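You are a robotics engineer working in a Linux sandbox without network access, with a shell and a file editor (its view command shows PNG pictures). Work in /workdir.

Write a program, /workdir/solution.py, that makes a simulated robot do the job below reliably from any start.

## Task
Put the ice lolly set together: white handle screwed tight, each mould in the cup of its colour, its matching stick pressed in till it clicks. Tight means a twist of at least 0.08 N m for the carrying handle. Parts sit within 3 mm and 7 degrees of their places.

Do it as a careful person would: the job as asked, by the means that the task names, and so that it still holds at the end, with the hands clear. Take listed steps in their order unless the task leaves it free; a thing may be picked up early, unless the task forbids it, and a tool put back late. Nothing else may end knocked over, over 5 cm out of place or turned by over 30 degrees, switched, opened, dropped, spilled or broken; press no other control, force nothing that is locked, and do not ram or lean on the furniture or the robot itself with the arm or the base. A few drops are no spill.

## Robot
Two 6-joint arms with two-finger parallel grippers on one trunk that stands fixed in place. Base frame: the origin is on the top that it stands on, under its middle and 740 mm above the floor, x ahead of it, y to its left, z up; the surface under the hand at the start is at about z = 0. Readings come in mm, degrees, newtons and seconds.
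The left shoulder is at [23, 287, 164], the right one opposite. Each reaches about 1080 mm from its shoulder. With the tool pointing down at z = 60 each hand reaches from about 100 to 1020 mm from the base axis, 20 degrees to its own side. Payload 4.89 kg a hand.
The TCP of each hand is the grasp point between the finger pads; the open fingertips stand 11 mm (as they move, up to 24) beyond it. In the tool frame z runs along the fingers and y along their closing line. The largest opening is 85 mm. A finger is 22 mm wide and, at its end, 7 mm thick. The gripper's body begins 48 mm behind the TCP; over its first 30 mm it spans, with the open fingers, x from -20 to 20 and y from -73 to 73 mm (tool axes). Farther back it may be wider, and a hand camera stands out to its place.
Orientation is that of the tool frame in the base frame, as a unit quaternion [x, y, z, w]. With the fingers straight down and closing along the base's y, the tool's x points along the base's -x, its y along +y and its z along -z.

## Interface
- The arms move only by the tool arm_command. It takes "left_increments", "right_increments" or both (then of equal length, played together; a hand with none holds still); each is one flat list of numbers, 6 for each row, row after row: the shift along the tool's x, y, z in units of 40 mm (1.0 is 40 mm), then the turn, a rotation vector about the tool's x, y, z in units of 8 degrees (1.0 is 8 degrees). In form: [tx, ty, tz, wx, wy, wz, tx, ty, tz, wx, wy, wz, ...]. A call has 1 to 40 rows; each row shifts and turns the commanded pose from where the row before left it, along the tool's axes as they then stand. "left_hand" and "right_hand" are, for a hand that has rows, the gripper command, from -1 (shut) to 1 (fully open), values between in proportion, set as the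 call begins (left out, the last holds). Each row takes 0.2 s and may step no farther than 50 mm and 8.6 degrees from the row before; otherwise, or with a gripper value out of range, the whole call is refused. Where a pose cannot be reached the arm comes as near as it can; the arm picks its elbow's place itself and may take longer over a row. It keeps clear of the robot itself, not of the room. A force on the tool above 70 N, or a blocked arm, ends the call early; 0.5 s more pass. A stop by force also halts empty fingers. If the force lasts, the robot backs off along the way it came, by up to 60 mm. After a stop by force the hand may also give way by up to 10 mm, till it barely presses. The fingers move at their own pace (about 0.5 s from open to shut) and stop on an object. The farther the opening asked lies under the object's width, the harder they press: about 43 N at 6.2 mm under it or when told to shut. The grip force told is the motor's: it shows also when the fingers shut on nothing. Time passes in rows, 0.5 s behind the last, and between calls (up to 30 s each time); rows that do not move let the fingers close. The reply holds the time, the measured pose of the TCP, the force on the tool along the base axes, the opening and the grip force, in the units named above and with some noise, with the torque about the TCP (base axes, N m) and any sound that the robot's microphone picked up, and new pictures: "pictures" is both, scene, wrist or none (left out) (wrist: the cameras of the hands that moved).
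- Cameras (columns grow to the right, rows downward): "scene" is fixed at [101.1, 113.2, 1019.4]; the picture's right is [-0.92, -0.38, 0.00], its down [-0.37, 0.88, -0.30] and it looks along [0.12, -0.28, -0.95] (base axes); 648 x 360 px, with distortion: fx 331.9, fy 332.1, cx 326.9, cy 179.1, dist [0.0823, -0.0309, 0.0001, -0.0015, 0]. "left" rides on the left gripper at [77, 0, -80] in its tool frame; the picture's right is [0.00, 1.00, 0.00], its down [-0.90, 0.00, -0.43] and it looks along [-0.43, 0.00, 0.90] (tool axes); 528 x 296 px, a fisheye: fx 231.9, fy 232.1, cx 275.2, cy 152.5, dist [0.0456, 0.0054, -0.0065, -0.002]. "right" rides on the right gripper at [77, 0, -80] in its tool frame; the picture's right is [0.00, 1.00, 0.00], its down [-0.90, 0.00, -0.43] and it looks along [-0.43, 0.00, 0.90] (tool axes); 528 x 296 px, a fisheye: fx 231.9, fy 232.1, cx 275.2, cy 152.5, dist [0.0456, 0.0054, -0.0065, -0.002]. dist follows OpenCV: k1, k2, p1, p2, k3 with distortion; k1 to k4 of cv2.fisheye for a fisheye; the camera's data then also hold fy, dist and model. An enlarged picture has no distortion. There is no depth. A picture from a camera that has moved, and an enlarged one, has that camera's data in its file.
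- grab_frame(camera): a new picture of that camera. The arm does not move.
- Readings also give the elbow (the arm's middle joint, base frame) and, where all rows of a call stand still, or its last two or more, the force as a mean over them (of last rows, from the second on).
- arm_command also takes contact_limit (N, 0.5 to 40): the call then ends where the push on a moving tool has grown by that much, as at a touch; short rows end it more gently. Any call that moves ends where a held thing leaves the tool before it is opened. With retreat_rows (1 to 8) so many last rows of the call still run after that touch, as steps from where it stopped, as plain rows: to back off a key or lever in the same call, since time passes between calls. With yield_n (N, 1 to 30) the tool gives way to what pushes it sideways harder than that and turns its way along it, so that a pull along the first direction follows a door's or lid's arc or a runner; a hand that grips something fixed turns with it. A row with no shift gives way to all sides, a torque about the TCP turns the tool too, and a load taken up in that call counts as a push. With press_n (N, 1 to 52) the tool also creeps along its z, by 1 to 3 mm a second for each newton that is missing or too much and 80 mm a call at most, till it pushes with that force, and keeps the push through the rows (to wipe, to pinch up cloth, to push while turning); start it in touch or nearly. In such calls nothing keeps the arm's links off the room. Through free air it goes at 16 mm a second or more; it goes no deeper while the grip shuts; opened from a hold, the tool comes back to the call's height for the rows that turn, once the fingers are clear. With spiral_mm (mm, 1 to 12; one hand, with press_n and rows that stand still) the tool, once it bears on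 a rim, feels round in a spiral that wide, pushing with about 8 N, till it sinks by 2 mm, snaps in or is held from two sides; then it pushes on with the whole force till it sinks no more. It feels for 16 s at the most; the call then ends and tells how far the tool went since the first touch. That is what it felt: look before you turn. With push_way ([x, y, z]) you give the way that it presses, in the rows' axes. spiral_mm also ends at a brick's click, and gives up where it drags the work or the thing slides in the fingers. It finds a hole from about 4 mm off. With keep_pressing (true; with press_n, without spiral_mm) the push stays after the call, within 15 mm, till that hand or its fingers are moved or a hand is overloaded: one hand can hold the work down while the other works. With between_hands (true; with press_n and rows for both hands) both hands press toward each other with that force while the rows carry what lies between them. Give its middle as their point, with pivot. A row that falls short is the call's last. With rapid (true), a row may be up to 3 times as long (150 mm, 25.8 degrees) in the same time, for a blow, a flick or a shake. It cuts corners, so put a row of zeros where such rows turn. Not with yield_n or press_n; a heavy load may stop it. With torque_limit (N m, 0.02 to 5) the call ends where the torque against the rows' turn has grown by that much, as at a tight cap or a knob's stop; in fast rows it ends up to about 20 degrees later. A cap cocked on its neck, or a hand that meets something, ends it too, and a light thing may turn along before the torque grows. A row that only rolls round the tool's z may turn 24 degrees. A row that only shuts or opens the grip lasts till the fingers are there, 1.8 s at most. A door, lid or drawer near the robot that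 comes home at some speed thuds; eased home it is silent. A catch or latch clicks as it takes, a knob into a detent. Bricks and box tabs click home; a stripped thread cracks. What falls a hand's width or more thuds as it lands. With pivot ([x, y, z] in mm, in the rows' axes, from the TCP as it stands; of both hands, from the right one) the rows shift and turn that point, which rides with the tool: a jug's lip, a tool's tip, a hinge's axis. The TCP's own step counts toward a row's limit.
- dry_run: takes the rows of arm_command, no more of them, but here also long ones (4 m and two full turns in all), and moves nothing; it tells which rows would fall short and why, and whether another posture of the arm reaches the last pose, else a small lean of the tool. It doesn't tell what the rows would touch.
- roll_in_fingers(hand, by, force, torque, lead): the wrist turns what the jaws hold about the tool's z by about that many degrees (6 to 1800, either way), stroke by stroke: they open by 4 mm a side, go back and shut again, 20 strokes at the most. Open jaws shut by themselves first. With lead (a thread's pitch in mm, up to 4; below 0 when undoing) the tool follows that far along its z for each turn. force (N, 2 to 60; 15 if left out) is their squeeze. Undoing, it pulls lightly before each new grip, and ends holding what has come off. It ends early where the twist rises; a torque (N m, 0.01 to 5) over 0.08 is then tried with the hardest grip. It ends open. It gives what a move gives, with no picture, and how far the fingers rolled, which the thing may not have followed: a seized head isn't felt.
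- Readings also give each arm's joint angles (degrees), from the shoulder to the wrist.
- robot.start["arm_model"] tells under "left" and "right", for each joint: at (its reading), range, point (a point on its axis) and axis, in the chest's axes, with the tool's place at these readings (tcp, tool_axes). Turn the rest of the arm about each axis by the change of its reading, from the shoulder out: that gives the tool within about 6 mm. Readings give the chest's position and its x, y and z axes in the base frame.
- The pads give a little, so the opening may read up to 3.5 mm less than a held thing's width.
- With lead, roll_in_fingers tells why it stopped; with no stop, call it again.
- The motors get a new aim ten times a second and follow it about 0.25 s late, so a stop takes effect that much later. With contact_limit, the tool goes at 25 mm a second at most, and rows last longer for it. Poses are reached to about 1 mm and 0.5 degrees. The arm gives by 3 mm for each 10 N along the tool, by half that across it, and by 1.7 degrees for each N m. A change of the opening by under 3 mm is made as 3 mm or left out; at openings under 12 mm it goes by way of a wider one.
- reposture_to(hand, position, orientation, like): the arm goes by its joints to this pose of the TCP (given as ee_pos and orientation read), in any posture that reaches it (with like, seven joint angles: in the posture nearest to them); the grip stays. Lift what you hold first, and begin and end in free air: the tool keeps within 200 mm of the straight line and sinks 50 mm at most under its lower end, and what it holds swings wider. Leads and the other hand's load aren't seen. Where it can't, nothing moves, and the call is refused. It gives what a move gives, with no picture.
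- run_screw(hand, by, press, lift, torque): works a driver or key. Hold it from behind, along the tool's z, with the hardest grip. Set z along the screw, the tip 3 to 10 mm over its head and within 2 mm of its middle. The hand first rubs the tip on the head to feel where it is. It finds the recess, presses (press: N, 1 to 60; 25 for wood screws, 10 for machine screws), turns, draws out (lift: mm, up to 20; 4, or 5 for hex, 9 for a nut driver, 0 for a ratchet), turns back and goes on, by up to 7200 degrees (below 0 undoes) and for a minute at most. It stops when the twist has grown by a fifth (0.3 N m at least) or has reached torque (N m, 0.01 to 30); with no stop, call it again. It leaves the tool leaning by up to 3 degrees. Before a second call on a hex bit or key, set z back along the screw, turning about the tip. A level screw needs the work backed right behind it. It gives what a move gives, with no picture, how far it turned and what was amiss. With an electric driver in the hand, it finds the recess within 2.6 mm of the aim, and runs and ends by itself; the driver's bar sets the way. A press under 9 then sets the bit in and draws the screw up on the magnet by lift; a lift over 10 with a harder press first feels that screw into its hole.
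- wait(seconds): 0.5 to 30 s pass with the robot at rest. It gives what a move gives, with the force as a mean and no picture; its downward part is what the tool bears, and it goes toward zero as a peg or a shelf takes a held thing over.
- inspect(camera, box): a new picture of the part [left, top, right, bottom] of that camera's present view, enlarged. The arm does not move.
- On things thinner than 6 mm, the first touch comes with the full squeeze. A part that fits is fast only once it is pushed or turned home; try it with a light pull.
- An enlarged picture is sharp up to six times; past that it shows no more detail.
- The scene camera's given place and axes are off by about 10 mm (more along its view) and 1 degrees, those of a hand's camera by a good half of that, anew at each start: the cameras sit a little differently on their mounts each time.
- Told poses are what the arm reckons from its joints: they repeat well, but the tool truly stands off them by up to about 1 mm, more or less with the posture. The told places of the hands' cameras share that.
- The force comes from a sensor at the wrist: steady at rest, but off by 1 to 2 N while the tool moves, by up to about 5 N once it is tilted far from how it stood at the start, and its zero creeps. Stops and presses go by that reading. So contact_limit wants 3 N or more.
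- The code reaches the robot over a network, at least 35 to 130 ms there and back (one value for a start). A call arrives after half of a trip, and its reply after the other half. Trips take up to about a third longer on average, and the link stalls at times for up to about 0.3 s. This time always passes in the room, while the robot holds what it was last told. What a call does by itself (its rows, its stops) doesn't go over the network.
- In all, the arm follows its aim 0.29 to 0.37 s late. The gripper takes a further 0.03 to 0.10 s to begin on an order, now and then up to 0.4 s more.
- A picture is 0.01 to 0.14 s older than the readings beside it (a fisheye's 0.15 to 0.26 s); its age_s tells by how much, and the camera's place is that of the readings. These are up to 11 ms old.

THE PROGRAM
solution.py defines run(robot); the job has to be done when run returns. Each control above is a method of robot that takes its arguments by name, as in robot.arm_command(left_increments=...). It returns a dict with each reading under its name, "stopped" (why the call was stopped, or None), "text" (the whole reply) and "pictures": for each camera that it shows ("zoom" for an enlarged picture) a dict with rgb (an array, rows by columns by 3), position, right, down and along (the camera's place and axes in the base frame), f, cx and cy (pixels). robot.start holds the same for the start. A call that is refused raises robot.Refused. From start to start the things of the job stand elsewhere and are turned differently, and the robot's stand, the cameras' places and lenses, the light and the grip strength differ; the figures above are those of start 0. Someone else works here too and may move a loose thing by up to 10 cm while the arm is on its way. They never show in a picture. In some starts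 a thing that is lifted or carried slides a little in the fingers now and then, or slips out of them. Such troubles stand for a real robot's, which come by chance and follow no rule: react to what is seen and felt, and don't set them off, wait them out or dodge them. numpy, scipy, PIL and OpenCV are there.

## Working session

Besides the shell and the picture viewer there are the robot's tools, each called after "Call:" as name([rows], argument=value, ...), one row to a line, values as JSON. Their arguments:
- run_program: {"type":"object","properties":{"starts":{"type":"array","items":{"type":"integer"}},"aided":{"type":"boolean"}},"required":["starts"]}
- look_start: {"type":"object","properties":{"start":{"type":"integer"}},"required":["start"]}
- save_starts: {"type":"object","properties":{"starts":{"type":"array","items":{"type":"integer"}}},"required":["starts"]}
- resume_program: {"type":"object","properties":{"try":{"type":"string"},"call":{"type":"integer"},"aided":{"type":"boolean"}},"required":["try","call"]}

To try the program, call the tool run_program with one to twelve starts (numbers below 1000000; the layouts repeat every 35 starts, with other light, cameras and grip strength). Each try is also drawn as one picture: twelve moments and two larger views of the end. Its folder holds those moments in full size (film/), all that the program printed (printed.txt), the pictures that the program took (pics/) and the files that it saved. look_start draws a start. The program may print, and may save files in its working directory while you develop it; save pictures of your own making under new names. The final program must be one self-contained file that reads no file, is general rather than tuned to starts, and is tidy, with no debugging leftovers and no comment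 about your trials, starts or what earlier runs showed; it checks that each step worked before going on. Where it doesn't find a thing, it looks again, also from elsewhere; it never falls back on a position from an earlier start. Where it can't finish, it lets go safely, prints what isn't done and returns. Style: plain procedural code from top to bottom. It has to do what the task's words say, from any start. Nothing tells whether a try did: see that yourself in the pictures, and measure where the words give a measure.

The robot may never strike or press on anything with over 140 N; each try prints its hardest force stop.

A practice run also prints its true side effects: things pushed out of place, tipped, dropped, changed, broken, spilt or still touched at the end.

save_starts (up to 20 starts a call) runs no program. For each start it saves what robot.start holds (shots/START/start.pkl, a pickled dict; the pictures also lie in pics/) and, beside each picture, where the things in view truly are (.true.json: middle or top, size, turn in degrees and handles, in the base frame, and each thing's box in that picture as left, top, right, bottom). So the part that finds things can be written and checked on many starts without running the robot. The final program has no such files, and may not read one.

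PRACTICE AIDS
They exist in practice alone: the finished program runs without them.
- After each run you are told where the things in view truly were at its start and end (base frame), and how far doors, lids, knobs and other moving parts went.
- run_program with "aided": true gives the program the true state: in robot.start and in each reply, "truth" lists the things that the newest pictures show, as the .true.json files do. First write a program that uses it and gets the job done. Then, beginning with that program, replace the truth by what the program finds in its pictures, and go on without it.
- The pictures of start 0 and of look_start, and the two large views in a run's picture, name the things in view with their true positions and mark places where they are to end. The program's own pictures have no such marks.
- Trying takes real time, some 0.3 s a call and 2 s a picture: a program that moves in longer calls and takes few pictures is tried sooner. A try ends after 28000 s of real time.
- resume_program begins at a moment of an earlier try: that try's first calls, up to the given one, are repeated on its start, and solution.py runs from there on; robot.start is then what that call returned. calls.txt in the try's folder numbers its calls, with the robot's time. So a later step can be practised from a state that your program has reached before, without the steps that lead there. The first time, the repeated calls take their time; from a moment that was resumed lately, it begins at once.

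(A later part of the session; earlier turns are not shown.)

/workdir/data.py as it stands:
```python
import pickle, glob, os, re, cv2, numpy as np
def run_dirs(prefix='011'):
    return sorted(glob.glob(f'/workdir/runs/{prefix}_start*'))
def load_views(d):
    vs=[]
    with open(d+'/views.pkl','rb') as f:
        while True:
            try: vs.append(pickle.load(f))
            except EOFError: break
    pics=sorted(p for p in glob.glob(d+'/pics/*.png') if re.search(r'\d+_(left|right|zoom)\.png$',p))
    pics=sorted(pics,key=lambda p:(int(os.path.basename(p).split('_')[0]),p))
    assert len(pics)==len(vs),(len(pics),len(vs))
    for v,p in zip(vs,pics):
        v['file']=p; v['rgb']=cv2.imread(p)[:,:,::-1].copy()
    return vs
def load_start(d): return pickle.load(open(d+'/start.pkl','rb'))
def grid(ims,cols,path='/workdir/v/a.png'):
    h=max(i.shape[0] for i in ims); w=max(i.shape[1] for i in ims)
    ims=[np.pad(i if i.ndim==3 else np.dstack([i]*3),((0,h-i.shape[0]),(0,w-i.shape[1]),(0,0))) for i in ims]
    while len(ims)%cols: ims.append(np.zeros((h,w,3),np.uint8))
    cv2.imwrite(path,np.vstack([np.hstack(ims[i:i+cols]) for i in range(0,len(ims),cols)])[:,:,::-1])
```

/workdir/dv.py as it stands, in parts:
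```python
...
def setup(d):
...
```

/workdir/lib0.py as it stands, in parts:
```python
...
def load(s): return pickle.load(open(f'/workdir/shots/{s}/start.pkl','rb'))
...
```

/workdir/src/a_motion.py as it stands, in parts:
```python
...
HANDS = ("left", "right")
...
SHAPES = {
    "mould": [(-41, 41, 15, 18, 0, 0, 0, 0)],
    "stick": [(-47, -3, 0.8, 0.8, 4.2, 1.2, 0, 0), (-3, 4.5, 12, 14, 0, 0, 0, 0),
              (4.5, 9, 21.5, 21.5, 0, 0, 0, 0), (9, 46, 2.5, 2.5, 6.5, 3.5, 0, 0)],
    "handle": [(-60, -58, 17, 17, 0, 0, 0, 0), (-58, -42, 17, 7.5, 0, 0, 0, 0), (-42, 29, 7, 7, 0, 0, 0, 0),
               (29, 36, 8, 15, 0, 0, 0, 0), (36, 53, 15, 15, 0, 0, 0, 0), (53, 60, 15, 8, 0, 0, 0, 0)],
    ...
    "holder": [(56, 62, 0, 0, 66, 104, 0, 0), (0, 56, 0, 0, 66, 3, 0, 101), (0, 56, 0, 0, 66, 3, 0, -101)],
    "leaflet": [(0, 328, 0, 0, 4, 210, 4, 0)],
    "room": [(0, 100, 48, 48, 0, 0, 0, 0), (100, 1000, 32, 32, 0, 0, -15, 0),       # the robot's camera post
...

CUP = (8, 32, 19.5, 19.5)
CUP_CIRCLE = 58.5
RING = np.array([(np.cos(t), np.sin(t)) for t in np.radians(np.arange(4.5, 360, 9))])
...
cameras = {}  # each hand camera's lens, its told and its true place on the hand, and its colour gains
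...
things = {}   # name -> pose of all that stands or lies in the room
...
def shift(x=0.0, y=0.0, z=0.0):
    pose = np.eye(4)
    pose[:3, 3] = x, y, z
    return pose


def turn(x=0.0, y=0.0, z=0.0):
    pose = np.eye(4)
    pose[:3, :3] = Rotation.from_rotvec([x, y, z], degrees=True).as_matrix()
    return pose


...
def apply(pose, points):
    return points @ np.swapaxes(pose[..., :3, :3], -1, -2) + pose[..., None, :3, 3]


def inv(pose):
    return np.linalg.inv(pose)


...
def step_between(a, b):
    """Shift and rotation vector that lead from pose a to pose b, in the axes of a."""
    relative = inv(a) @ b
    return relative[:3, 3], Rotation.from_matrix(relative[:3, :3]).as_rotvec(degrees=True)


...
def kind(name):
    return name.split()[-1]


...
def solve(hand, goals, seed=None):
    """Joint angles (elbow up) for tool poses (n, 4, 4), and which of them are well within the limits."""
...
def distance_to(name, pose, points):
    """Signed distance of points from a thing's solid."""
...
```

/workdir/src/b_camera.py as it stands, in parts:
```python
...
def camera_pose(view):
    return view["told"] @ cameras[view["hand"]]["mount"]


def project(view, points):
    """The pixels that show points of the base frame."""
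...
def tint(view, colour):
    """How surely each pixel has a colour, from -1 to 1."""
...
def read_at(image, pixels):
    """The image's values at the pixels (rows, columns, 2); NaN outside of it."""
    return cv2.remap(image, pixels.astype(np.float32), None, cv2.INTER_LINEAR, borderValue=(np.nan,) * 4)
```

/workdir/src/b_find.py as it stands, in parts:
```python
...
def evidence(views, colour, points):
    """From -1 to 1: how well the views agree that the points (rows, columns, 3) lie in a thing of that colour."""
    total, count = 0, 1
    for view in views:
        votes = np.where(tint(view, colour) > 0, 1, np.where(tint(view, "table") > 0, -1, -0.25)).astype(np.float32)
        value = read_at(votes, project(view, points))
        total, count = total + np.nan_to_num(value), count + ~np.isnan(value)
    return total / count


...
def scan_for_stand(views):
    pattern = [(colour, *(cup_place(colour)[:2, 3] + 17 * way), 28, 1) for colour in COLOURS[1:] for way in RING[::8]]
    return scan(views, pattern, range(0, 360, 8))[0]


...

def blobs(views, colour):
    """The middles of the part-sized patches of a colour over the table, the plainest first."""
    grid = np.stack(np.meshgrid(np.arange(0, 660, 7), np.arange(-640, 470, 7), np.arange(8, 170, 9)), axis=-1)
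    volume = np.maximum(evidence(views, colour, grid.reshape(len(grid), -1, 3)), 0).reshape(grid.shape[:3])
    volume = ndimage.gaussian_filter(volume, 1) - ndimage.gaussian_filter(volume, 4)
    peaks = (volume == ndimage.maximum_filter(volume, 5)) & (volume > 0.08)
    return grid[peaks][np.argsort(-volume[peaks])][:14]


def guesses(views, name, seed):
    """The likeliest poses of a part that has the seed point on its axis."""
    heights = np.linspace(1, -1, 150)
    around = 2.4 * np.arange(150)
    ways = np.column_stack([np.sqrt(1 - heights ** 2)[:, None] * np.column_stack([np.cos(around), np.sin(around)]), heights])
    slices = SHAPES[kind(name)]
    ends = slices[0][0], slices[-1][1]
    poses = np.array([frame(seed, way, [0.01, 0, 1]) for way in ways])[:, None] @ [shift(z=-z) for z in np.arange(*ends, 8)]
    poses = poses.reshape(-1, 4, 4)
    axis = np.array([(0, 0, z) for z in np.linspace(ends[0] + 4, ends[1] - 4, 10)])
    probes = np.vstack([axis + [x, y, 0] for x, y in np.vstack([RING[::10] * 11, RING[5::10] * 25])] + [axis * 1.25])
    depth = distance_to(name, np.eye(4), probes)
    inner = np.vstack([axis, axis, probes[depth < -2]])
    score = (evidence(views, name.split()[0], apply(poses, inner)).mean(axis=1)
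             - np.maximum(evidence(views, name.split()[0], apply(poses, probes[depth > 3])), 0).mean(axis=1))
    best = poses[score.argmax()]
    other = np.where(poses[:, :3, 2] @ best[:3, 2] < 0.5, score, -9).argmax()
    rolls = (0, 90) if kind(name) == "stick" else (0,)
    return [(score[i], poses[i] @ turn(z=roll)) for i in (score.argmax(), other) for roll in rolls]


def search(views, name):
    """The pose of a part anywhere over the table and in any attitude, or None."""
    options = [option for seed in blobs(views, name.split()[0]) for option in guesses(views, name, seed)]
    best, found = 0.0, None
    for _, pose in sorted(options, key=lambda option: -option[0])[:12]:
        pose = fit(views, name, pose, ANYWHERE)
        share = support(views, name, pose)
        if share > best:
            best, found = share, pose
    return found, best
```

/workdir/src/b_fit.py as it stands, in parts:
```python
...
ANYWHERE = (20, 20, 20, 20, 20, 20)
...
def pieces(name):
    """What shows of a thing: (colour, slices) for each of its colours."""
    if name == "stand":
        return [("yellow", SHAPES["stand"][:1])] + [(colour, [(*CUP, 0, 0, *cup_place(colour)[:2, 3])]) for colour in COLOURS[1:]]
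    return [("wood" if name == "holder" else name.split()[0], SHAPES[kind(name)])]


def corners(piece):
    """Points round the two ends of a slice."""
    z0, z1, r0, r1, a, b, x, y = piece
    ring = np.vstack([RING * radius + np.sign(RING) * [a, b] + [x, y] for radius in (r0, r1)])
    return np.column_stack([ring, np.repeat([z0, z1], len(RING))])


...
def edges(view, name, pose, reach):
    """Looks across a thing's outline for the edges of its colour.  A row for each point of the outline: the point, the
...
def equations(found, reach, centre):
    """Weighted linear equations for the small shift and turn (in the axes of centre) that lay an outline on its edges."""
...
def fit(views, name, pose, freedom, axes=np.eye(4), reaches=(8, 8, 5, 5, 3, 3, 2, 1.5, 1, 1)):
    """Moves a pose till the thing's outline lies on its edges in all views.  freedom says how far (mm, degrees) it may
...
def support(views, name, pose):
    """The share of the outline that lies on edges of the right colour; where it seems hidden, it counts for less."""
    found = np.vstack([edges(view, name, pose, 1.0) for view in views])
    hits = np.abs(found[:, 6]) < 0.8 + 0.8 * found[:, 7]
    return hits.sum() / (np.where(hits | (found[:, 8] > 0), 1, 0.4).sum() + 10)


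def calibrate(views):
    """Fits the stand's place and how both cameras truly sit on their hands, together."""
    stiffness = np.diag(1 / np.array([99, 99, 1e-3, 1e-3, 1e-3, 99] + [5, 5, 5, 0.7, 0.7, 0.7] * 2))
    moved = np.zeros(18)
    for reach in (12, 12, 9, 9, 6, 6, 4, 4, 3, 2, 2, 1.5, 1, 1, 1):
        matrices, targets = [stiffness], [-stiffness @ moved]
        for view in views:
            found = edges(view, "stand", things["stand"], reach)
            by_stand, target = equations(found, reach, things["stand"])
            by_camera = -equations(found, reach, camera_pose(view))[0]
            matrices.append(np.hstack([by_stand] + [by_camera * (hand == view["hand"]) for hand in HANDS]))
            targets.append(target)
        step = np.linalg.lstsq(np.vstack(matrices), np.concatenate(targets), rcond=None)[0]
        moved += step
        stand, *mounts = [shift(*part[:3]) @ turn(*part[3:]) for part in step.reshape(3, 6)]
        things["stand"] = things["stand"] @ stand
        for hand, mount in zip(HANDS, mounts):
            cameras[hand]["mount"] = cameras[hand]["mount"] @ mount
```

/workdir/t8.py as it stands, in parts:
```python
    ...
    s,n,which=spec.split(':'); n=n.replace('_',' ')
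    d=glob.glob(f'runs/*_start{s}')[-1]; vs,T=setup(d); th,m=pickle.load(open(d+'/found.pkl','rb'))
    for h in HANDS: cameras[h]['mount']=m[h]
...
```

View /workdir/v/a.png

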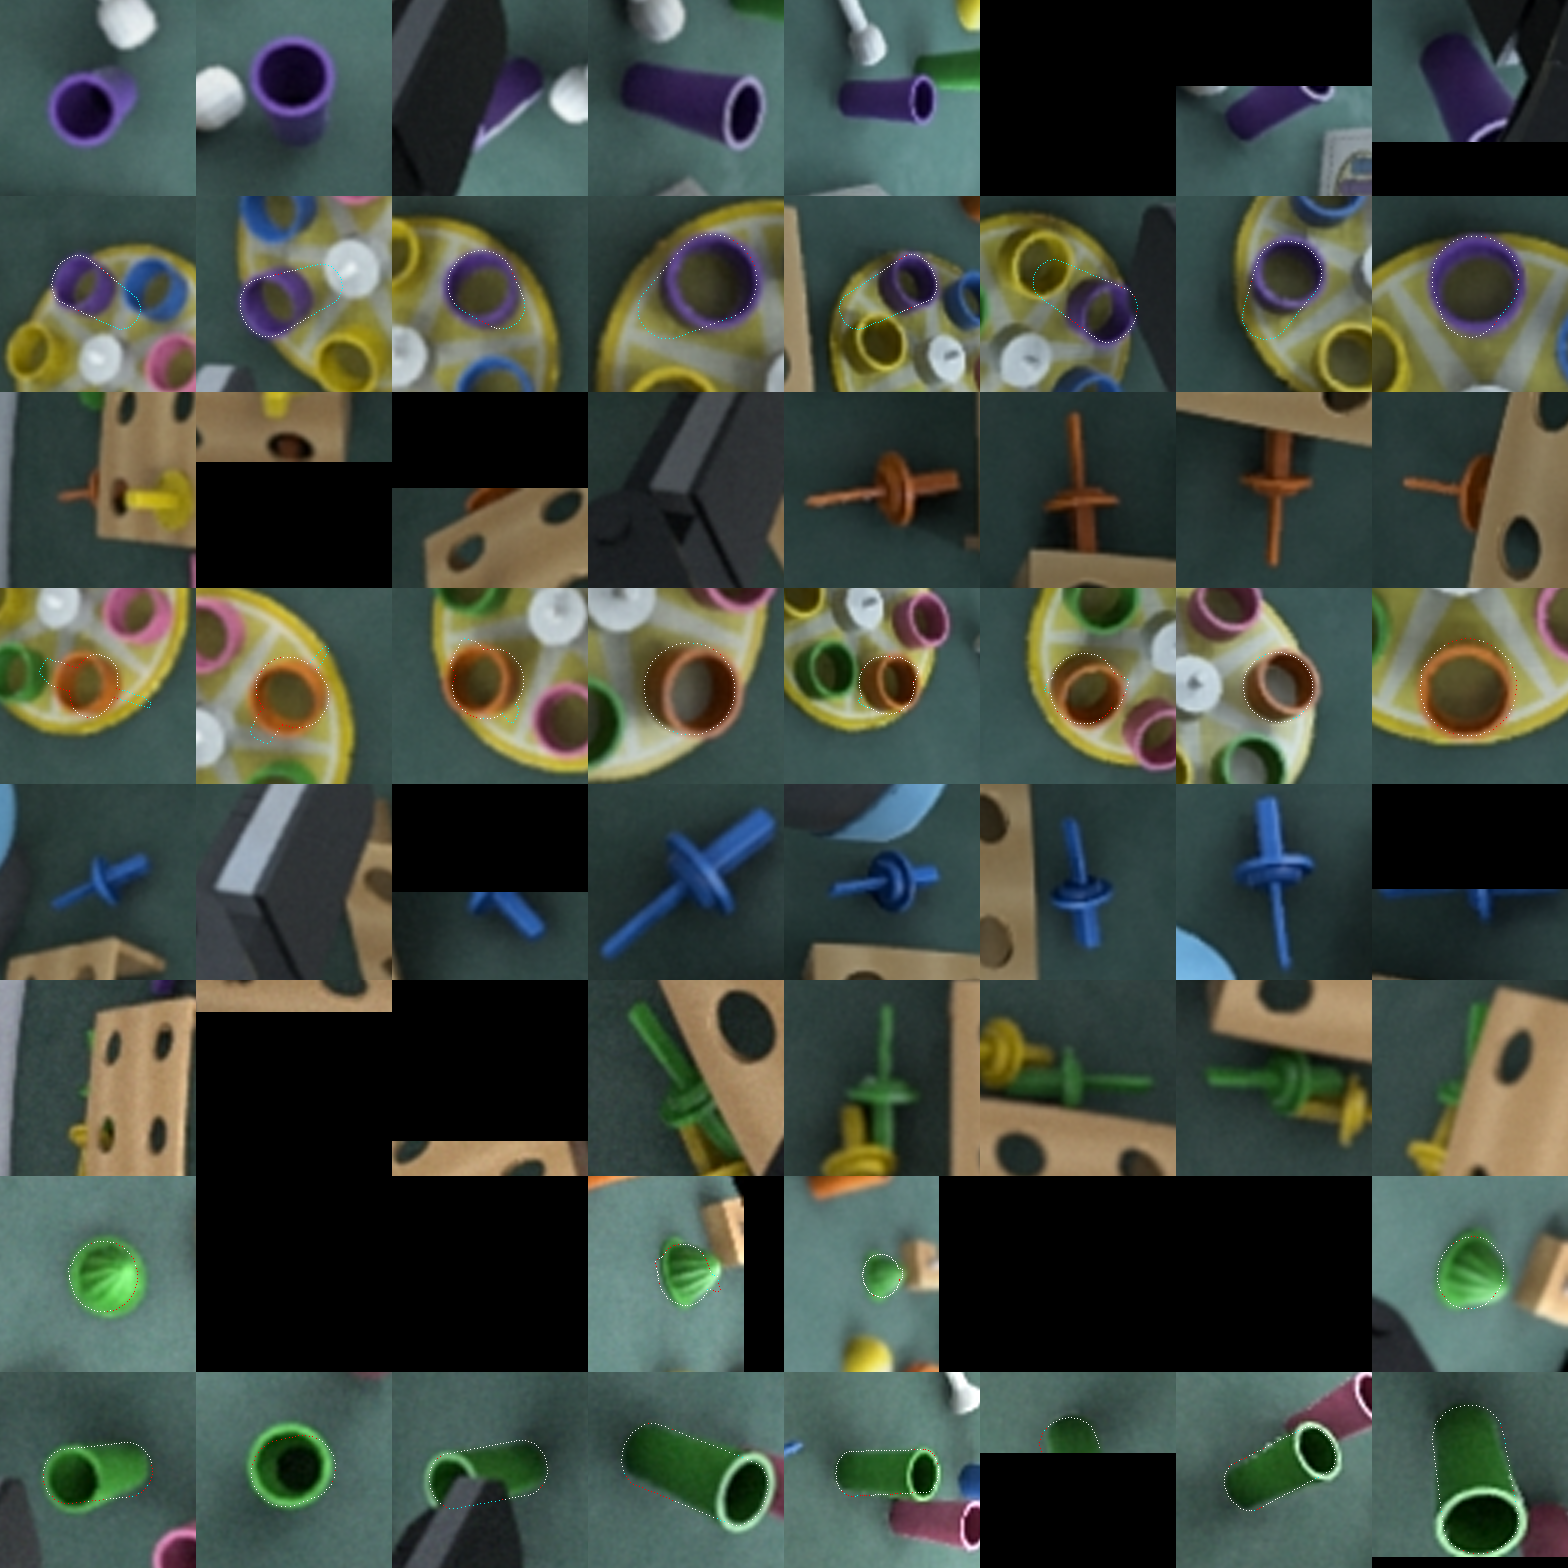

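```bash
cd /workdir && python3 - <<'EOF'
p='/workdir/src/b_find.py'; s=open(p).read()
a=s.index('def blobs(')
s=s[:a]+'''def blobs(views, colour):
    """The middles of the part-sized patches of a colour over the table, the plainest first."""
    grid = np.stack(np.meshgrid(np.arange(0, 660, 7), np.arange(-640, 470, 7), np.arange(8, 170, 9)), axis=-1)
    volume = np.maximum(evidence(views, colour, grid.reshape(len(grid), -1, 3)), 0).reshape(grid.shape[:3])
    volume *= distance_to("stand", things["stand"], grid) > 0
    volume = ndimage.gaussian_filter(volume ** 2, 1) - ndimage.gaussian_filter(volume ** 2, 4)
    peaks = (volume == ndimage.maximum_filter(volume, 5)) & (volume > 0.04)
    return grid[peaks][np.argsort(-volume[peaks])][:12]


def lowest(name, poses):
    return apply(poses, np.vstack([corners(piece)[::4] for piece in SHAPES[kind(name)]]))[..., 2].min(axis=-1)


def guess(views, name, seed):
    """How well the likeliest pose of a part near the seed point matches, and that pose."""
    slices = SHAPES[kind(name)]
    axis = np.array([(0, 0, z) for z in np.linspace(slices[0][0] + 4, slices[-1][1] - 4, 10)])
    probes = np.vstack([axis + [x, y, 0] for x, y in np.vstack([RING[::10] * 11, RING[5::10] * 25])] + [axis * 1.25])
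    depth = distance_to(name, np.eye(4), probes)

    def pick(poses):
        low = lowest(name, poses)
        poses[:, 2, 3] -= np.where(low < 8, low, 0)
        score = (evidence(views, name.split()[0], apply(poses, np.vstack([axis, axis, probes[depth < -2]]))).mean(axis=1)
                 - np.maximum(evidence(views, name.split()[0], apply(poses, probes[depth > 3])), 0).mean(axis=1))
        return score.max(), poses[score.argmax()]

    attitudes = [turn(z=yaw) @ turn(y=tilt) for tilt in range(0, 181, 18)
                 for yaw in np.linspace(0, 360, 1 + int(23 * np.sin(np.radians(tilt))), endpoint=False)]
    _, pose = pick(np.array([shift(*seed) @ attitude @ shift(z=-z) for attitude in attitudes for z in axis[:, 2]]))
    for size in (6, 3):
        nudges = np.random.default_rng(size).normal(size=(300, 6)) * size * [1, 1, 1, 2, 2, 0]
        score, pose = pick(np.array([pose] + [pose @ shift(*nudge[:3]) @ turn(*nudge[3:]) for nudge in nudges]))
    return score, pose


def search(views, name):
    """The pose of a part, anywhere over the table and in any attitude, and how well the views support it."""
    options = sorted((guess(views, name, seed) for seed in blobs(views, name.split()[0])), key=lambda option: -option[0])
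    best, found = 0.0, None
    for _, rough in options[:6]:
        pivot = shift(z=7 * (kind(name) == "stick"))
        for start in (rough, rough @ pivot @ turn(y=180) @ inv(pivot)):
            pose = fit(views, name, start, ANYWHERE)
            share = support(views, name, pose) * (lowest(name, pose) > -6)
            if share > best:
                best, found = share, pose
        if best > 0.75:
            break
    return found, best
'''
s=s.replace('''    total, count = 0, 1
    for view in views:
        votes = np.where(tint(view, colour) > 0, 1, np.where(tint(view, "table") > 0, -1, -0.25)).astype(np.float32)
        value = read_at(votes, project(view, points))
        total, count = total + np.nan_to_num(value), count + ~np.isnan(value)
''','''    total, count = 0, 1
    for view in views:
        if ("votes", colour) not in view:
            view["votes", colour] = np.select([tint(view, colour) > 0, tint(view, "table") > 0], [1, -1], -0.25).astype(np.float32)
        value = np.nan_to_num(read_at(view["votes", colour], project(view, points)))
        total, count = total + value, count + np.abs(value)
''')
open(p,'w').write(s)
p='/workdir/src/b_fit.py'; s=open(p).read()
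a=s.index('    hits = np.abs'); b=s.index('def calibrate')
s=s[:a]+'''    hits = np.nan_to_num(1 - np.minimum(np.abs(found[:, 6]) / (1.5 + 1.2 * found[:, 7]), 1) ** 2)
    return hits.sum() / (np.where((hits > 0) | (found[:, 8] > 0), 1, 0.4).sum() + 10)


'''+s[b:]
open(p,'w').write(s)
p='/workdir/src/a_motion.py'; s=open(p).read()
s=s.replace('''    pose = np.eye(4)
    pose[:3, :3] = Rotation.from_rotvec([x, y, z], degrees=True).as_matrix()
    return pose''','''    pose = np.eye(4)
    pose[:3, :3] = cv2.Rodrigues(np.radians([x, y, z]))[0]
    return pose''')
open(p,'w').write(s)
EOF
OMP_NUM_THREADS=1 OPENBLAS_NUM_THREADS=1 python3 t7.py
```

```text
106 stand [-0.2, 0.2, 0.0, 0.0, 0.0, -0.2] holder [-0.7, 0.1, 0.0, 0.0, -0.0, -180.0] leaflet [1.2, -0.7, 0.9, -0.0, 0.0, 0.0] wall -543.0
   whh 0.86/1.6/1 yem 0.93/2.2/0 grm 0.84/2.3/4 orm 0.75/1.8/4 pim 0.87/0.5/1 blm 0.75/2.4/1 pum 0.91/2.5/1 yes 0.81/0.9/0 grs 0.86/0.8/1 ors 0.80/0.6/33 pis 0.89/0.4/0 bls 0.83/1.3/32 pus 0.89/0.1/2 t=1.4,1.1,21.1
107 stand [0.1, -0.9, 0.0, 0.0, -0.0, -0.1] holder [-0.1, -0.0, 0.0, 0.0, 0.0, -180.0] leaflet [-0.4, 0.0, -0.3, 0.0, 0.0, 0.0] wall -543.0
   whh 0.88/1.0/0 yem 0.94/1.7/0 grm 0.70/2.4/4 orm 0.88/1.3/0 pim 0.89/1.3/1 blm 0.89/0.7/0 pum 0.79/1.0/0 yes 0.87/0.7/1 grs 0.88/0.8/1 ors 0.40/21.9/41!! pis 0.84/1.7/100 bls 0.76/1.1/33 pus 0.83/0.6/33 t=1.5,0.9,22.7
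108 stand [-0.1, -0.1, 0.0, 0.0, -0.0, 0.1] holder [-0.1, -0.0, 0.0, 0.0, 0.0, 179.9] leaflet [1.2, 0.0, 0.9, 0.6, 0.0, -0.8] wall -543.0
   whh 0.86/2.0/0 yem 0.91/2.8/0 grm 0.76/0.8/3 orm 0.89/2.4/2 pim 0.82/0.6/3 blm 0.78/1.8/1 pum 0.88/1.3/0 yes 0.82/0.7/1 grs 0.82/1.1/33 ors 0.88/0.6/1 pis 0.83/1.1/2 bls 0.85/1.0/1 pus 0.86/0.8/32 t=1.4,0.9,21.1
110 stand [-0.5, 0.8, 0.0, 0.0, -0.0, 0.0] holder [-0.5, 1.2, -0.0, 0.0, 0.0, 180.0] leaflet [2.0, 2.4, 1.4, -0.0, 0.0, 0.0] wall -591.0
   whh 0.91/1.9/0 yem 0.84/2.6/0 grm 0.86/1.8/0 orm 0.91/2.3/3 pim 0.89/1.7/1 blm 0.91/2.0/1 pum 0.78/1.5/0 yes 0.43/279.8/94!! grs 0.70/1.6/2 ors 0.82/1.3/33 pis 0.88/1.1/4 bls 0.82/2.1/32 pus 0.86/2.4/1 t=1.3,0.9,21.7
111 stand [-1.4, -0.1, 0.0, 0.0, -0.0, 0.2] holder [-1.2, -0.1, -0.0, -0.0, -0.0, -179.8] leaflet [0.4, 3.0, 0.3, 0.0, 0.0, 0.0] wall -540.0
   whh 0.81/2.3/0 yem 0.83/2.7/2 grm 0.77/3.0/2 orm 0.87/1.5/4 pim 0.89/0.9/2 blm 0.90/2.8/0 pum 0.79/1.7/1 yes 0.80/0.9/3 grs 0.55/726.7/145!! ors 0.83/2.0/33 pis 0.76/1.7/11 bls 0.85/1.2/33 pus 0.86/1.2/0 t=1.3,0.9,22.6
112 stand [0.7, -0.3, 0.0, 0.0, -0.0, 0.0] holder [0.5, 0.2, 0.0, -0.0, 0.0, 180.0] leaflet [-0.4, -2.0, -0.3, 0.0, 0.0, 0.0] wall -594.0
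   whh 0.86/0.9/0 yem 0.73/0.6/1 grm 0.85/1.5/0 orm 0.69/2.7/2 pim 0.89/1.8/2 blm 0.86/2.3/0 pum 0.78/3.6/0 yes 0.79/1.7/2 grs 0.84/1.2/1 ors 0.93/0.9/1 pis 0.39/446.4/98!! bls 0.81/0.2/0 pus 0.91/1.0/1 t=1.4,0.9,23.2
113 stand [-0.1, 0.0, -0.0, -0.0, -0.0, 0.3] holder [-0.3, 0.2, -0.0, 0.0, 0.0, 180.0] leaflet [0.4, 0.0, 0.3, 0.0, 0.0, 0.0] wall -540.0
   whh 0.90/1.0/0 yem 0.83/1.5/1 grm 0.84/1.9/2 orm 0.90/1.2/2 pim 0.90/1.4/1 blm 0.82/1.8/3 pum 0.91/1.9/1 yes 0.74/0.9/33 grs 0.83/0.9/1 ors 0.76/1.6/1 pis 0.89/0.8/1 bls 0.76/0.6/1 pus 0.90/0.8/2 t=1.4,0.9,22.3
114 stand [-0.7, 0.6, 0.0, -0.0, -0.0, 0.4] holder [0.2, -0.5, -0.0, 0.0, 0.0, 179.9] leaflet [0.4, -4.0, 0.3, 0.0, 0.0, 0.0] wall -591.0
   whh 0.81/0.8/1 yem 0.80/1.1/1 grm 0.86/1.3/1 orm 0.93/1.2/2 pim 0.91/1.1/0 blm 0.81/1.4/1 pum 0.82/1.6/2 yes 0.84/0.4/2 grs 0.78/1.8/2 ors 0.87/1.5/1 pis 0.84/1.1/32 bls 0.79/1.2/81 pus 0.88/0.6/1 t=1.4,0.9,20.8
115 stand [-1.8, -0.4, -0.0, 0.0, -0.0, -0.1] holder [-1.5, 0.2, -0.0, 0.0, 0.0, 179.9] leaflet [1.2, 3.3, 0.8, -0.0, 0.0, 0.0] wall -591.0
   whh 0.93/1.6/1 yem 0.90/2.0/0 grm 0.84/2.9/1 orm 0.88/1.1/1 pim 0.59/261.6/159!! blm 0.81/3.5/2 pum 0.82/1.8/1 yes 0.84/1.3/1 grs 0.63/3.2/2 ors 0.86/1.3/1 pis 0.76/2.9/33 bls 0.86/1.4/1 pus 0.77/2.4/1 t=1.3,0.9,21.5
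116 stand [-0.1, 1.0, 0.0, 0.0, -0.0, -0.0] holder [-1.0, 0.3, -0.0, -0.0, -0.0, -180.0] leaflet [0.4, -1.0, 0.3, 0.0, 0.0, 0.0] wall -591.0
   whh 0.85/1.8/0 yem 0.81/0.6/0 grm 0.83/1.7/2 orm 0.86/2.4/0 pim 0.87/1.4/2 blm 0.76/2.3/2 pum 0.88/2.3/0 yes 0.50/589.2/146!! grs 0.84/0.8/1 ors 0.86/1.2/33 pis 0.87/1.3/1 bls 0.75/1.4/0 pus 0.84/0.8/2 t=1.3,0.9,21.3
117 stand [0.1, -0.1, -0.0, 0.0, -0.0, -0.1] holder [-1.0, 0.7, -0.0, 0.0, 0.0, -180.0] leaflet [-0.5, -0.6, -0.3, -0.0, -0.0, -0.0] wall -543.0
   whh 0.94/0.8/0 yem 0.87/0.9/1 grm 0.84/2.7/2 orm 0.91/2.0/1 pim 0.78/3.4/3 blm 0.51/13.5/24!! pum 0.80/2.3/3 yes 0.82/1.4/1 grs 0.73/1.4/1 ors 0.84/1.6/0 pis 0.85/1.1/2 bls 0.80/1.5/33 pus 0.86/1.5/2 t=1.4,0.9,21.3
118 stand [-1.3, -0.1, -0.0, -0.0, 0.0, -0.0] holder [0.1, -0.3, -0.0, 0.0, 0.0, 179.9] leaflet [0.4, 0.0, 0.3, 0.0, 0.0, 0.0] wall -540.0
   whh 0.83/1.3/1 yem 0.92/1.1/0 grm 0.88/1.3/0 orm 0.83/2.8/3 pim 0.89/0.7/0 blm 0.81/2.7/2 pum 0.73/3.2/1 yes 0.85/1.3/1 grs 0.85/1.3/1 ors 0.76/1.3/33 pis 0.77/1.0/32 bls 0.78/1.7/0 pus 0.81/1.7/33 t=1.3,0.9,20.1
```

```bash
cd /workdir && cat > t9.py <<'EOF'
exec(open('dv.py').read())
import sys,pickle
cv2.setNumThreads(1)
S=[]
for d in run_dirs():
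    vs,T=setup(d); th,m=pickle.load(open(d+'/found.pkl','rb'))
    th={n:P for n,P in th.items() if n in T and n!='leaflet' and np.linalg.norm(P[:3,3]-T[n][:3,3])<4}
    for n in th:
        if kind(n)=='mould': th[n]=shift(*T[n][:3,3])
    for v in vs[10:]:
        tool=v['tools'][v['hand']]
        v['name']=min((k for k in T if k.split()[-1] in('mould','stick','handle')),key=lambda k:np.hypot(*(T[k][:2,3]-tool[:2,3])))
    S.append(dict(d=d,vs=vs[2:],T=T,th=th,m=m,m0={h:x.copy() for h,x in m.items()},cam={h:dict(cameras[h]) for h in HANDS}))
# parameters: name -> value
par=dict(mr0=15,mr1=18,bz=-47,br=.8,ba=4.2,bb=1.2,pz=-3,pr0=12,pr1=14,dz0=4.5,dz1=9,dr=21.5,gz=46,gr=2.5,ga=6.5,gb=3.5,
  fz=-58,fr=17,fz1=-42,fr1=7.5,sr=7,kz0=29,kr0=8,kz1=36,kr=15,kz2=53,kr1=8,plz0=0,plz=8,plr=88,cz0=8,cz=32,cr0=19.5,cr=19.5,cc=58.5,ha=66,hb=104,hz0=56,hz=62,bias=0,zbias=0)
keys=list(par); x0=np.array([par[k] for k in keys],float); x=x0.copy()
def setp(x):
    global CUP,CUP_CIRCLE
    p=dict(zip(keys,x)); g=lambda s:[tuple(eval(r,{},p)) for r in s.split(';')]
    SHAPES['mould']=g('-41,41,mr0,mr1,0,0,0,0')
    SHAPES['stick']=g('bz,pz,br,br,ba,bb,0,0;pz,dz0,pr0,pr1,0,0,0,0;dz0,dz1,dr,dr,0,0,0,0;dz1,gz,gr,gr,ga,gb,0,0')
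    SHAPES['handle']=g('-60,fz,fr,fr,0,0,0,0;fz,fz1,fr,fr1,0,0,0,0;fz1,kz0,sr,sr,0,0,0,0;kz0,kz1,kr0,kr,0,0,0,0;kz1,kz2,kr,kr,0,0,0,0;kz2,60,kr,kr1,0,0,0,0')
    SHAPES['stand'][0]=g('plz0,plz,plr,plr,0,0,0,0')[0]; CUP=g('cz0,cz,cr0,cr')[0]; CUP_CIRCLE=p['cc']
    SHAPES['holder']=g('hz0,hz,0,0,ha,hb,0,0;0,hz0,0,0,ha,3,0,hb-3;0,hz0,0,0,ha,3,0,3-hb')
def allc(n): return [corners(s) for c,sl in pieces(n) for s in sl]
for it,reach in enumerate((3,2,2,1.5,1,1,1)):
    setp(x); C0={n:allc(n) for n in('stand','holder','a mould','a stick','a handle')}; dC={}
    for j,k in enumerate(keys):
        setp(x+0.1*np.eye(len(x))[j])
        for n in C0:
            dd=[(a-b)/0.1 for a,b in zip(allc(n),C0[n])]
            if any(np.abs(q).max()>0 for q in dd): dC.setdefault(n,[]).append((j,np.vstack(dd)))
    setp(x); Hs=np.eye(len(x))/9; gs=-(x-x0)/9; keep=[]; res={0:[],1:[]}
    for s in S:
        for h in HANDS: cameras[h]={**s['cam'][h],'mount':s['m'][h]}
        names=list(s['th']); N=12+6*len(names); H=np.zeros((N+len(x),)*2); g=np.zeros(N+len(x))
        for v in s['vs']:
            for i,n in enumerate(names):
                if v['dist'] is None and v['name']!=n: continue
                P=s['th'][n]; f=edges(v,n,P,reach); f=f[np.isfinite(f[:,6])]
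                if len(f)<10: continue
                z=v['dist'] is None; jb=keys.index('zbias' if z else 'bias')
                f[:,6]-=x[jb]*f[:,7]; res[z].append(f[:,6]/f[:,7] if not z else f[:,6])
                A,t=equations(f,reach,P); B=-equations(f,reach,camera_pose(v))[0]; w=np.linalg.norm(A[:,:3],axis=1)
                J=np.zeros((len(t),N+len(x))); J[:,12+6*i:18+6*i]=A; o=6*HANDS.index(v['hand']); J[:,o:o+6]=B
                key=n if n in C0 else 'a '+kind(n); cs=np.vstack(C0[key]); own=np.repeat(np.arange(len(C0[key])),80)
                pl=apply(inv(P),f[:,:3]); nl=f[:,3:6]@P[:3,:3]
                hh=(nl@cs.T).reshape(len(f),-1,80); gap=np.abs(hh.max(2)-np.sum(nl*pl,1)[:,None])
                zr=np.array([[c[:,2].min(),c[:,2].max()] for c in C0[key]]); gap+=np.maximum(0,np.maximum(zr[:,0]-pl[:,2:3],pl[:,2:3]-zr[:,1]))
                sl=gap.argmin(1); r=np.arange(len(f)); lo=sl*80+hh[r,sl,:40].argmax(1); hi=sl*80+40+hh[r,sl,40:].argmax(1)
                u=np.clip((pl[:,2]-zr[sl,0])/(zr[sl,1]-zr[sl,0]+1e-6),0,1)[:,None]
                for j,dd in dC[key]: J[:,N+j]=np.sum(nl*(dd[lo]*(1-u)+dd[hi]*u),1)*w
                J[:,N+jb]=f[:,7]*w
                H+=J.T@J; g+=J.T@t
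        for i,n in enumerate(names):
            P=s['th'][n]; T=s['T'][n]; sl=slice(12+6*i,18+6*i)
            flat=n in('stand','holder') or kind(n)=='mould'
            W=np.diag(1/np.array([.15,.15,.01 if flat else .15]))@P[:3,:3]
            A=np.zeros((6,6)); A[:3,:3]=W; A[3:,3:]=np.diag([100,100,.1] if flat else [.1,.1,.1]); t=np.r_[W@P[:3,:3].T@(T[:3,3]-P[:3,3]),0,0,0]
            H[sl,sl]+=A.T@A; g[sl]+=A.T@t
        H[:12,:12]+=np.eye(12)*1e-3
        K=np.linalg.solve(H[:N,:N],np.c_[H[:N,N:],g[:N]]); Hs+=H[N:,N:]-H[N:,:N]@K[:,:-1]; gs+=g[N:]-H[N:,:N]@K[:,-1]; keep.append(K)
    dx=np.linalg.solve(Hs,gs); x=x+dx
    for s,K in zip(S,keep):
        dl=(K[:,-1]-K[:,:-1]@dx).reshape(-1,6); M=[shift(*p[:3])@turn(*p[3:]) for p in dl]
        for h,m in zip(HANDS,M): s['m'][h]=s['m'][h]@m
        for n,m in zip(s['th'],M[2:]): s['th'][n]=s['th'][n]@m
    print(it,'median |res| wide px',np.median(np.abs(np.concatenate(res[0]))).round(3),'zoom mm',np.median(np.abs(np.concatenate(res[1]))).round(3),flush=True)
print({k:round(float(v),2) for k,v in zip(keys,x)})
for s in S:
    print(s['d'][-3:],[np.round(np.r_[step_between(s['m'][h],s['m0'][h])],2).tolist() for h in HANDS],'pos rms',np.std([s['th'][n][:3,3]-s['T'][n][:3,3] for n in s['th']],0).round(2))
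    pickle.dump((s['th'],s['m']),open(s['d']+'/best.pkl','wb'))
EOF
OMP_NUM_THREADS=2 python3 t9.py
```

```text
0 median |res| wide px 0.4 zoom mm 0.834
1 median |res| wide px 0.355 zoom mm 0.362
2 median |res| wide px 0.347 zoom mm 0.268
3 median |res| wide px 0.34 zoom mm 0.263
4 median |res| wide px 0.325 zoom mm 0.22
5 median |res| wide px 0.322 zoom mm 0.224
6 median |res| wide px 0.319 zoom mm 0.25
{'mr0': 14.83, 'mr1': 18.44, 'bz': -45.99, 'br': -0.03, 'ba': 5.46, 'bb': 2.0, 'pz': -0.99, 'pr0': 12.22, 'pr1': 16.11, 'dz0': 4.92, 'dz1': 9.02, 'dr': 21.66, 'gz': 45.06, 'gr': 2.31, 'ga': 6.32, 'gb': 3.39, 'fz': -56.21, 'fr': 17.06, 'fz1': -42.04, 'fr1': 7.03, 'sr': 6.98, 'kz0': 29.42, 'kr0': 9.75, 'kz1': 36.93, 'kr': 14.64, 'kz2': 53.33, 'kr1': 9.57, 'plz0': 4.73, 'plz': 7.24, 'plr': 88.2, 'cz0': 7.15, 'cz': 26.13, 'cr0': 19.27, 'cr': 19.76, 'cc': 60.18, 'ha': 66.15, 'hb': 103.99, 'hz0': 56.27, 'hz': 61.15, 'bias': 0.07, 'zbias': 0.52}
106 [[0.41, -0.21, 0.02, -0.03, -0.04, -0.08], [1.82, 3.72, -0.67, 0.52, -0.19, 0.07]] pos rms [0.06 0.07 0.02]
107 [[0.1, 0.94, -0.22, 0.12, -0.05, -0.06], [1.05, 2.0, -0.31, 0.32, -0.13, -0.01]] pos rms [0.1  0.07 0.02]
108 [[-1.44, -0.26, -1.27, -0.08, 0.21, -0.05], [1.04, 3.74, -0.69, 0.5, -0.1, 0.17]] pos rms [0.07 0.04 0.02]
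110 [[1.06, 2.2, -1.23, 0.25, -0.04, -0.09], [0.5, 2.05, 0.46, 0.13, -0.03, 0.04]] pos rms [0.09 0.08 0.05]
111 [[-0.03, 1.49, -0.72, 0.23, 0.08, -0.18], [0.43, 3.58, -0.37, 0.47, 0.06, 0.13]] pos rms [0.06 0.08 0.02]
112 [[0.7, 1.75, -0.05, 0.21, -0.1, -0.08], [1.65, 5.4, -0.81, 0.74, -0.25, 0.21]] pos rms [0.07 0.1  0.02]
113 [[-0.5, 1.01, 0.14, 0.14, 0.08, -0.06], [-0.51, 1.19, 0.65, 0.2, 0.16, 0.11]] pos rms [0.07 0.05 0.03]
114 [[0.05, -1.01, -0.14, -0.12, 0.0, -0.01], [0.14, 1.85, -0.22, 0.3, 0.0, 0.06]] pos rms [0.08 0.09 0.02]
115 [[2.38, -0.06, 0.09, 0.03, -0.17, -0.15], [1.19, 4.51, 0.98, 0.63, -0.04, 0.21]] pos rms [0.04 0.08 0.04]
116 [[1.45, 1.93, -0.17, 0.3, -0.09, -0.16], [1.09, 3.22, 0.78, 0.42, -0.06, 0.12]] pos rms [0.06 0.07 0.04]
117 [[2.09, 0.26, 0.75, -0.01, -0.29, -0.01], [-0.43, 2.41, 2.07, 0.29, 0.09, 0.01]] pos rms [0.09 0.06 0.04]
118 [[0.05, 0.83, 0.68, 0.14, -0.06, -0.06], [1.32, 0.4, 0.8, 0.13, -0.19, 0.03]] pos rms [0.04 0.12 0.01]
```

```bash
cd /workdir && python3 - <<'EOF'
p='/workdir/src/a_motion.py'; s=open(p).read()
a=s.index('    "mould": [('); b=s.index('    "leaflet": [(')
s=s[:a]+'''    "mould": [(-41, 41, 15, 18.2, 0, 0, 0, 0)],
    "stick": [(-46, -1, 0.4, 0.4, 4.8, 1.6, 0, 0), (-1, 5, 12.5, 15.5, 0, 0, 0, 0),
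              (5, 9, 21.8, 21.8, 0, 0, 0, 0), (9, 45.5, 2.3, 2.3, 6.5, 3.5, 0, 0)],
    "handle": [(-60, -56, 17, 17, 0, 0, 0, 0), (-56, -42, 17, 7, 0, 0, 0, 0), (-42, 29.5, 7, 7, 0, 0, 0, 0),
               (29.5, 37, 9.7, 14.8, 0, 0, 0, 0), (37, 53, 14.8, 14.8, 0, 0, 0, 0), (53, 60, 14.8, 9.6, 0, 0, 0, 0)],
    "stand": [(3, 7.5, 88, 88, 0, 0, 0, 0), (0, 27, 80, 80, 0, 0, 0, 0), (26, 38, 4, 4, 0, 0, 0, 0)],
    "holder": [(56, 61.5, 0, 0, 66, 104, 0, 0), (0, 56, 0, 0, 66, 3, 0, 101), (0, 56, 0, 0, 66, 3, 0, -101)],
'''+s[b:]
s=s.replace("CUP = (8, 32, 19.5, 19.5)\nCUP_CIRCLE = 58.5","CUP = (7.5, 26, 19.4, 19.7)\nCUP_CIRCLE = 60")
open(p,'w').write(s)
p='/workdir/src/b_find.py'; s=open(p).read()
s=s.replace("17 * way), 28, 1)","17 * way), 22, 1)").replace('things["stand"], grid) > 0','things["stand"], grid) > 4')
open(p,'w').write(s)
EOF
OMP_NUM_THREADS=1 OPENBLAS_NUM_THREADS=1 python3 t7.py | sed 's/leaflet.*wall/wall/'
```

```text
106 stand [-0.0, 0.1, 0.0, 0.0, 0.0, -0.3] holder [-0.8, 0.1, -0.0, 0.0, -0.0, -180.0] wall -540.0
   whh 0.88/1.3/0 yem 0.94/1.2/0 grm 0.82/2.0/5 orm 0.77/2.9/4 pim 0.88/1.5/2 blm 0.74/3.1/1 pum 0.93/1.4/1 yes 0.82/1.1/0 grs 0.87/1.2/1 ors 0.81/0.8/33 pis 0.90/1.0/0 bls 0.84/1.3/33 pus 0.90/0.8/1 t=1.5,1.0,22.3
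107 stand [0.2, -0.7, 0.0, -0.0, -0.0, -0.2] holder [-0.2, -0.2, 0.0, -0.0, -0.0, 179.9] wall -543.0
   whh 0.88/0.8/1 yem 0.95/0.8/0 grm 0.70/1.4/4 orm 0.88/0.8/0 pim 0.90/1.8/1 blm 0.90/1.3/0 pum 0.79/0.3/0 yes 0.87/1.0/1 grs 0.89/0.3/0 ors 0.40/20.3/41!! pis 0.83/1.5/100 bls 0.76/0.6/33 pus 0.84/0.2/33 t=1.6,1.0,24.4
108 stand [0.1, -0.1, 0.0, -0.0, 0.0, -0.0] holder [-0.2, -0.3, 0.0, -0.0, 0.0, 179.8] wall -543.0
   whh 0.87/0.9/0 yem 0.93/1.4/0 grm 0.78/2.1/3 orm 0.90/1.3/1 pim 0.83/2.1/3 blm 0.78/2.6/1 pum 0.88/0.3/0 yes 0.82/0.8/1 grs 0.83/0.8/33 ors 0.90/0.7/0 pis 0.85/0.7/1 bls 0.86/1.4/1 pus 0.87/0.9/32 t=1.6,1.0,22.4
110 stand [-0.4, 0.7, 0.0, 0.0, 0.0, 0.1] holder [-0.6, 0.9, 0.0, -0.0, 0.0, 179.9] wall -588.0
   whh 0.93/1.6/0 yem 0.83/2.1/0 grm 0.90/2.1/1 orm 0.93/3.1/3 pim 0.90/1.8/1 blm 0.92/1.6/1 pum 0.79/1.4/1 yes 0.77/1.2/2 grs 0.43/12.5/17!! ors 0.83/1.3/33 pis 0.90/1.4/3 bls 0.83/1.7/32 pus 0.88/1.8/1 t=1.5,1.0,22.6
111 stand [-1.1, -0.2, -0.0, -0.0, 0.0, 0.2] holder [-1.3, -0.2, -0.0, 0.0, -0.0, -179.8] wall -540.0
   whh 0.83/1.2/0 yem 0.84/2.2/3 grm 0.77/3.7/2 orm 0.92/1.7/3 pim 0.90/1.6/2 blm 0.91/1.8/0 pum 0.82/2.0/2 yes 0.54/401.6/62!! grs 0.49/717.9/35!! ors 0.85/1.7/33 pis 0.70/17.2/155!! bls 0.87/1.6/33 pus 0.88/1.4/0 t=1.5,1.0,24.7
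112 stand [0.9, -0.4, 0.0, 0.0, 0.0, 0.1] holder [0.4, 0.0, 0.0, -0.0, -0.0, 180.0] wall -594.0
   whh 0.88/0.6/0 yem 0.76/0.4/1 grm 0.87/1.2/1 orm 0.70/2.9/2 pim 0.90/2.6/2 blm 0.89/1.5/0 pum 0.81/2.5/0 yes 0.80/1.4/1 grs 0.84/0.4/0 ors 0.93/0.4/0 pis 0.47/448.0/50!! bls 0.81/0.5/1 pus 0.91/0.7/1 t=1.5,1.0,24.8
113 stand [-0.1, -0.0, -0.0, -0.0, -0.0, 0.4] holder [-0.3, 0.3, -0.0, -0.0, -0.0, -180.0] wall -540.0
   whh 0.91/0.1/0 yem 0.84/2.3/1 grm 0.84/2.7/2 orm 0.90/1.7/2 pim 0.91/0.7/0 blm 0.82/2.6/3 pum 0.92/1.5/0 yes 0.74/0.6/33 grs 0.84/1.0/1 ors 0.76/2.1/1 pis 0.90/1.3/1 bls 0.76/0.9/1 pus 0.86/1.3/3 t=1.5,1.1,23.6
114 stand [-0.7, 0.5, 0.0, -0.0, -0.0, 0.4] holder [0.1, -0.3, -0.0, -0.0, -0.0, 179.9] wall -591.0
   whh 0.80/1.3/0 yem 0.80/2.0/1 grm 0.86/2.3/1 orm 0.92/1.9/2 pim 0.92/1.0/0 blm 0.81/2.3/1 pum 0.82/2.6/2 yes 0.85/0.9/1 grs 0.80/2.3/3 ors 0.87/1.0/1 pis 0.84/0.6/32 bls 0.79/0.8/82 pus 0.88/0.4/0 t=1.5,1.0,22.7
115 stand [-1.7, -0.2, -0.0, 0.0, 0.0, -0.2] holder [-1.5, 0.4, -0.0, -0.0, 0.0, 179.9] wall -591.0
   whh 0.93/2.0/1 yem 0.90/2.0/0 grm 0.83/3.5/1 orm 0.88/2.0/2 pim 0.58/262.5/158!! blm 0.81/4.0/2 pum 0.82/2.1/1 yes 0.84/1.7/1 grs 0.63/2.6/1 ors 0.86/1.5/0 pis 0.75/2.5/33 bls 0.87/1.6/1 pus 0.78/2.1/1 t=1.5,1.0,23.7
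116 stand [-0.0, 1.0, 0.0, 0.0, -0.0, 0.1] holder [-1.1, 0.2, -0.0, -0.0, 0.0, 180.0] wall -591.0
   whh 0.87/1.5/0 yem 0.81/0.7/0 grm 0.83/2.3/2 orm 0.86/2.2/0 pim 0.87/1.8/2 blm 0.76/2.8/2 pum 0.88/1.6/0 yes 0.50/589.2/146!! grs 0.83/1.2/0 ors 0.87/1.4/33 pis 0.88/1.4/1 bls 0.76/1.5/1 pus 0.83/0.8/2 t=1.5,1.0,23.8
117 stand [0.3, -0.1, -0.0, 0.0, 0.0, 0.1] holder [-1.0, 0.7, -0.0, -0.0, 0.0, 180.0] wall -540.0
   whh 0.94/0.8/0 yem 0.87/1.1/1 grm 0.82/2.9/2 orm 0.91/2.0/1 pim 0.78/3.5/2 blm 0.52/13.4/23!! pum 0.78/2.4/3 yes 0.83/1.7/1 grs 0.72/1.1/1 ors 0.36/456.8/65!! pis 0.87/1.2/1 bls 0.81/2.0/33 pus 0.87/1.6/1 t=1.5,1.0,25.2
118 stand [-1.3, -0.4, -0.0, -0.0, -0.0, 0.1] holder [-0.0, -0.0, -0.0, 0.0, 0.0, 180.0] wall -540.0
   whh 0.82/1.7/1 yem 0.91/1.0/0 grm 0.89/0.8/0 orm 0.82/3.2/3 pim 0.89/0.8/0 blm 0.82/2.7/1 pum 0.74/3.5/1 yes 0.84/1.2/1 grs 0.87/0.8/0 ors 0.52/13.3/33!! pis 0.76/1.5/32 bls 0.79/1.3/0 pus 0.80/1.6/33 t=1.5,1.0,24.7
```

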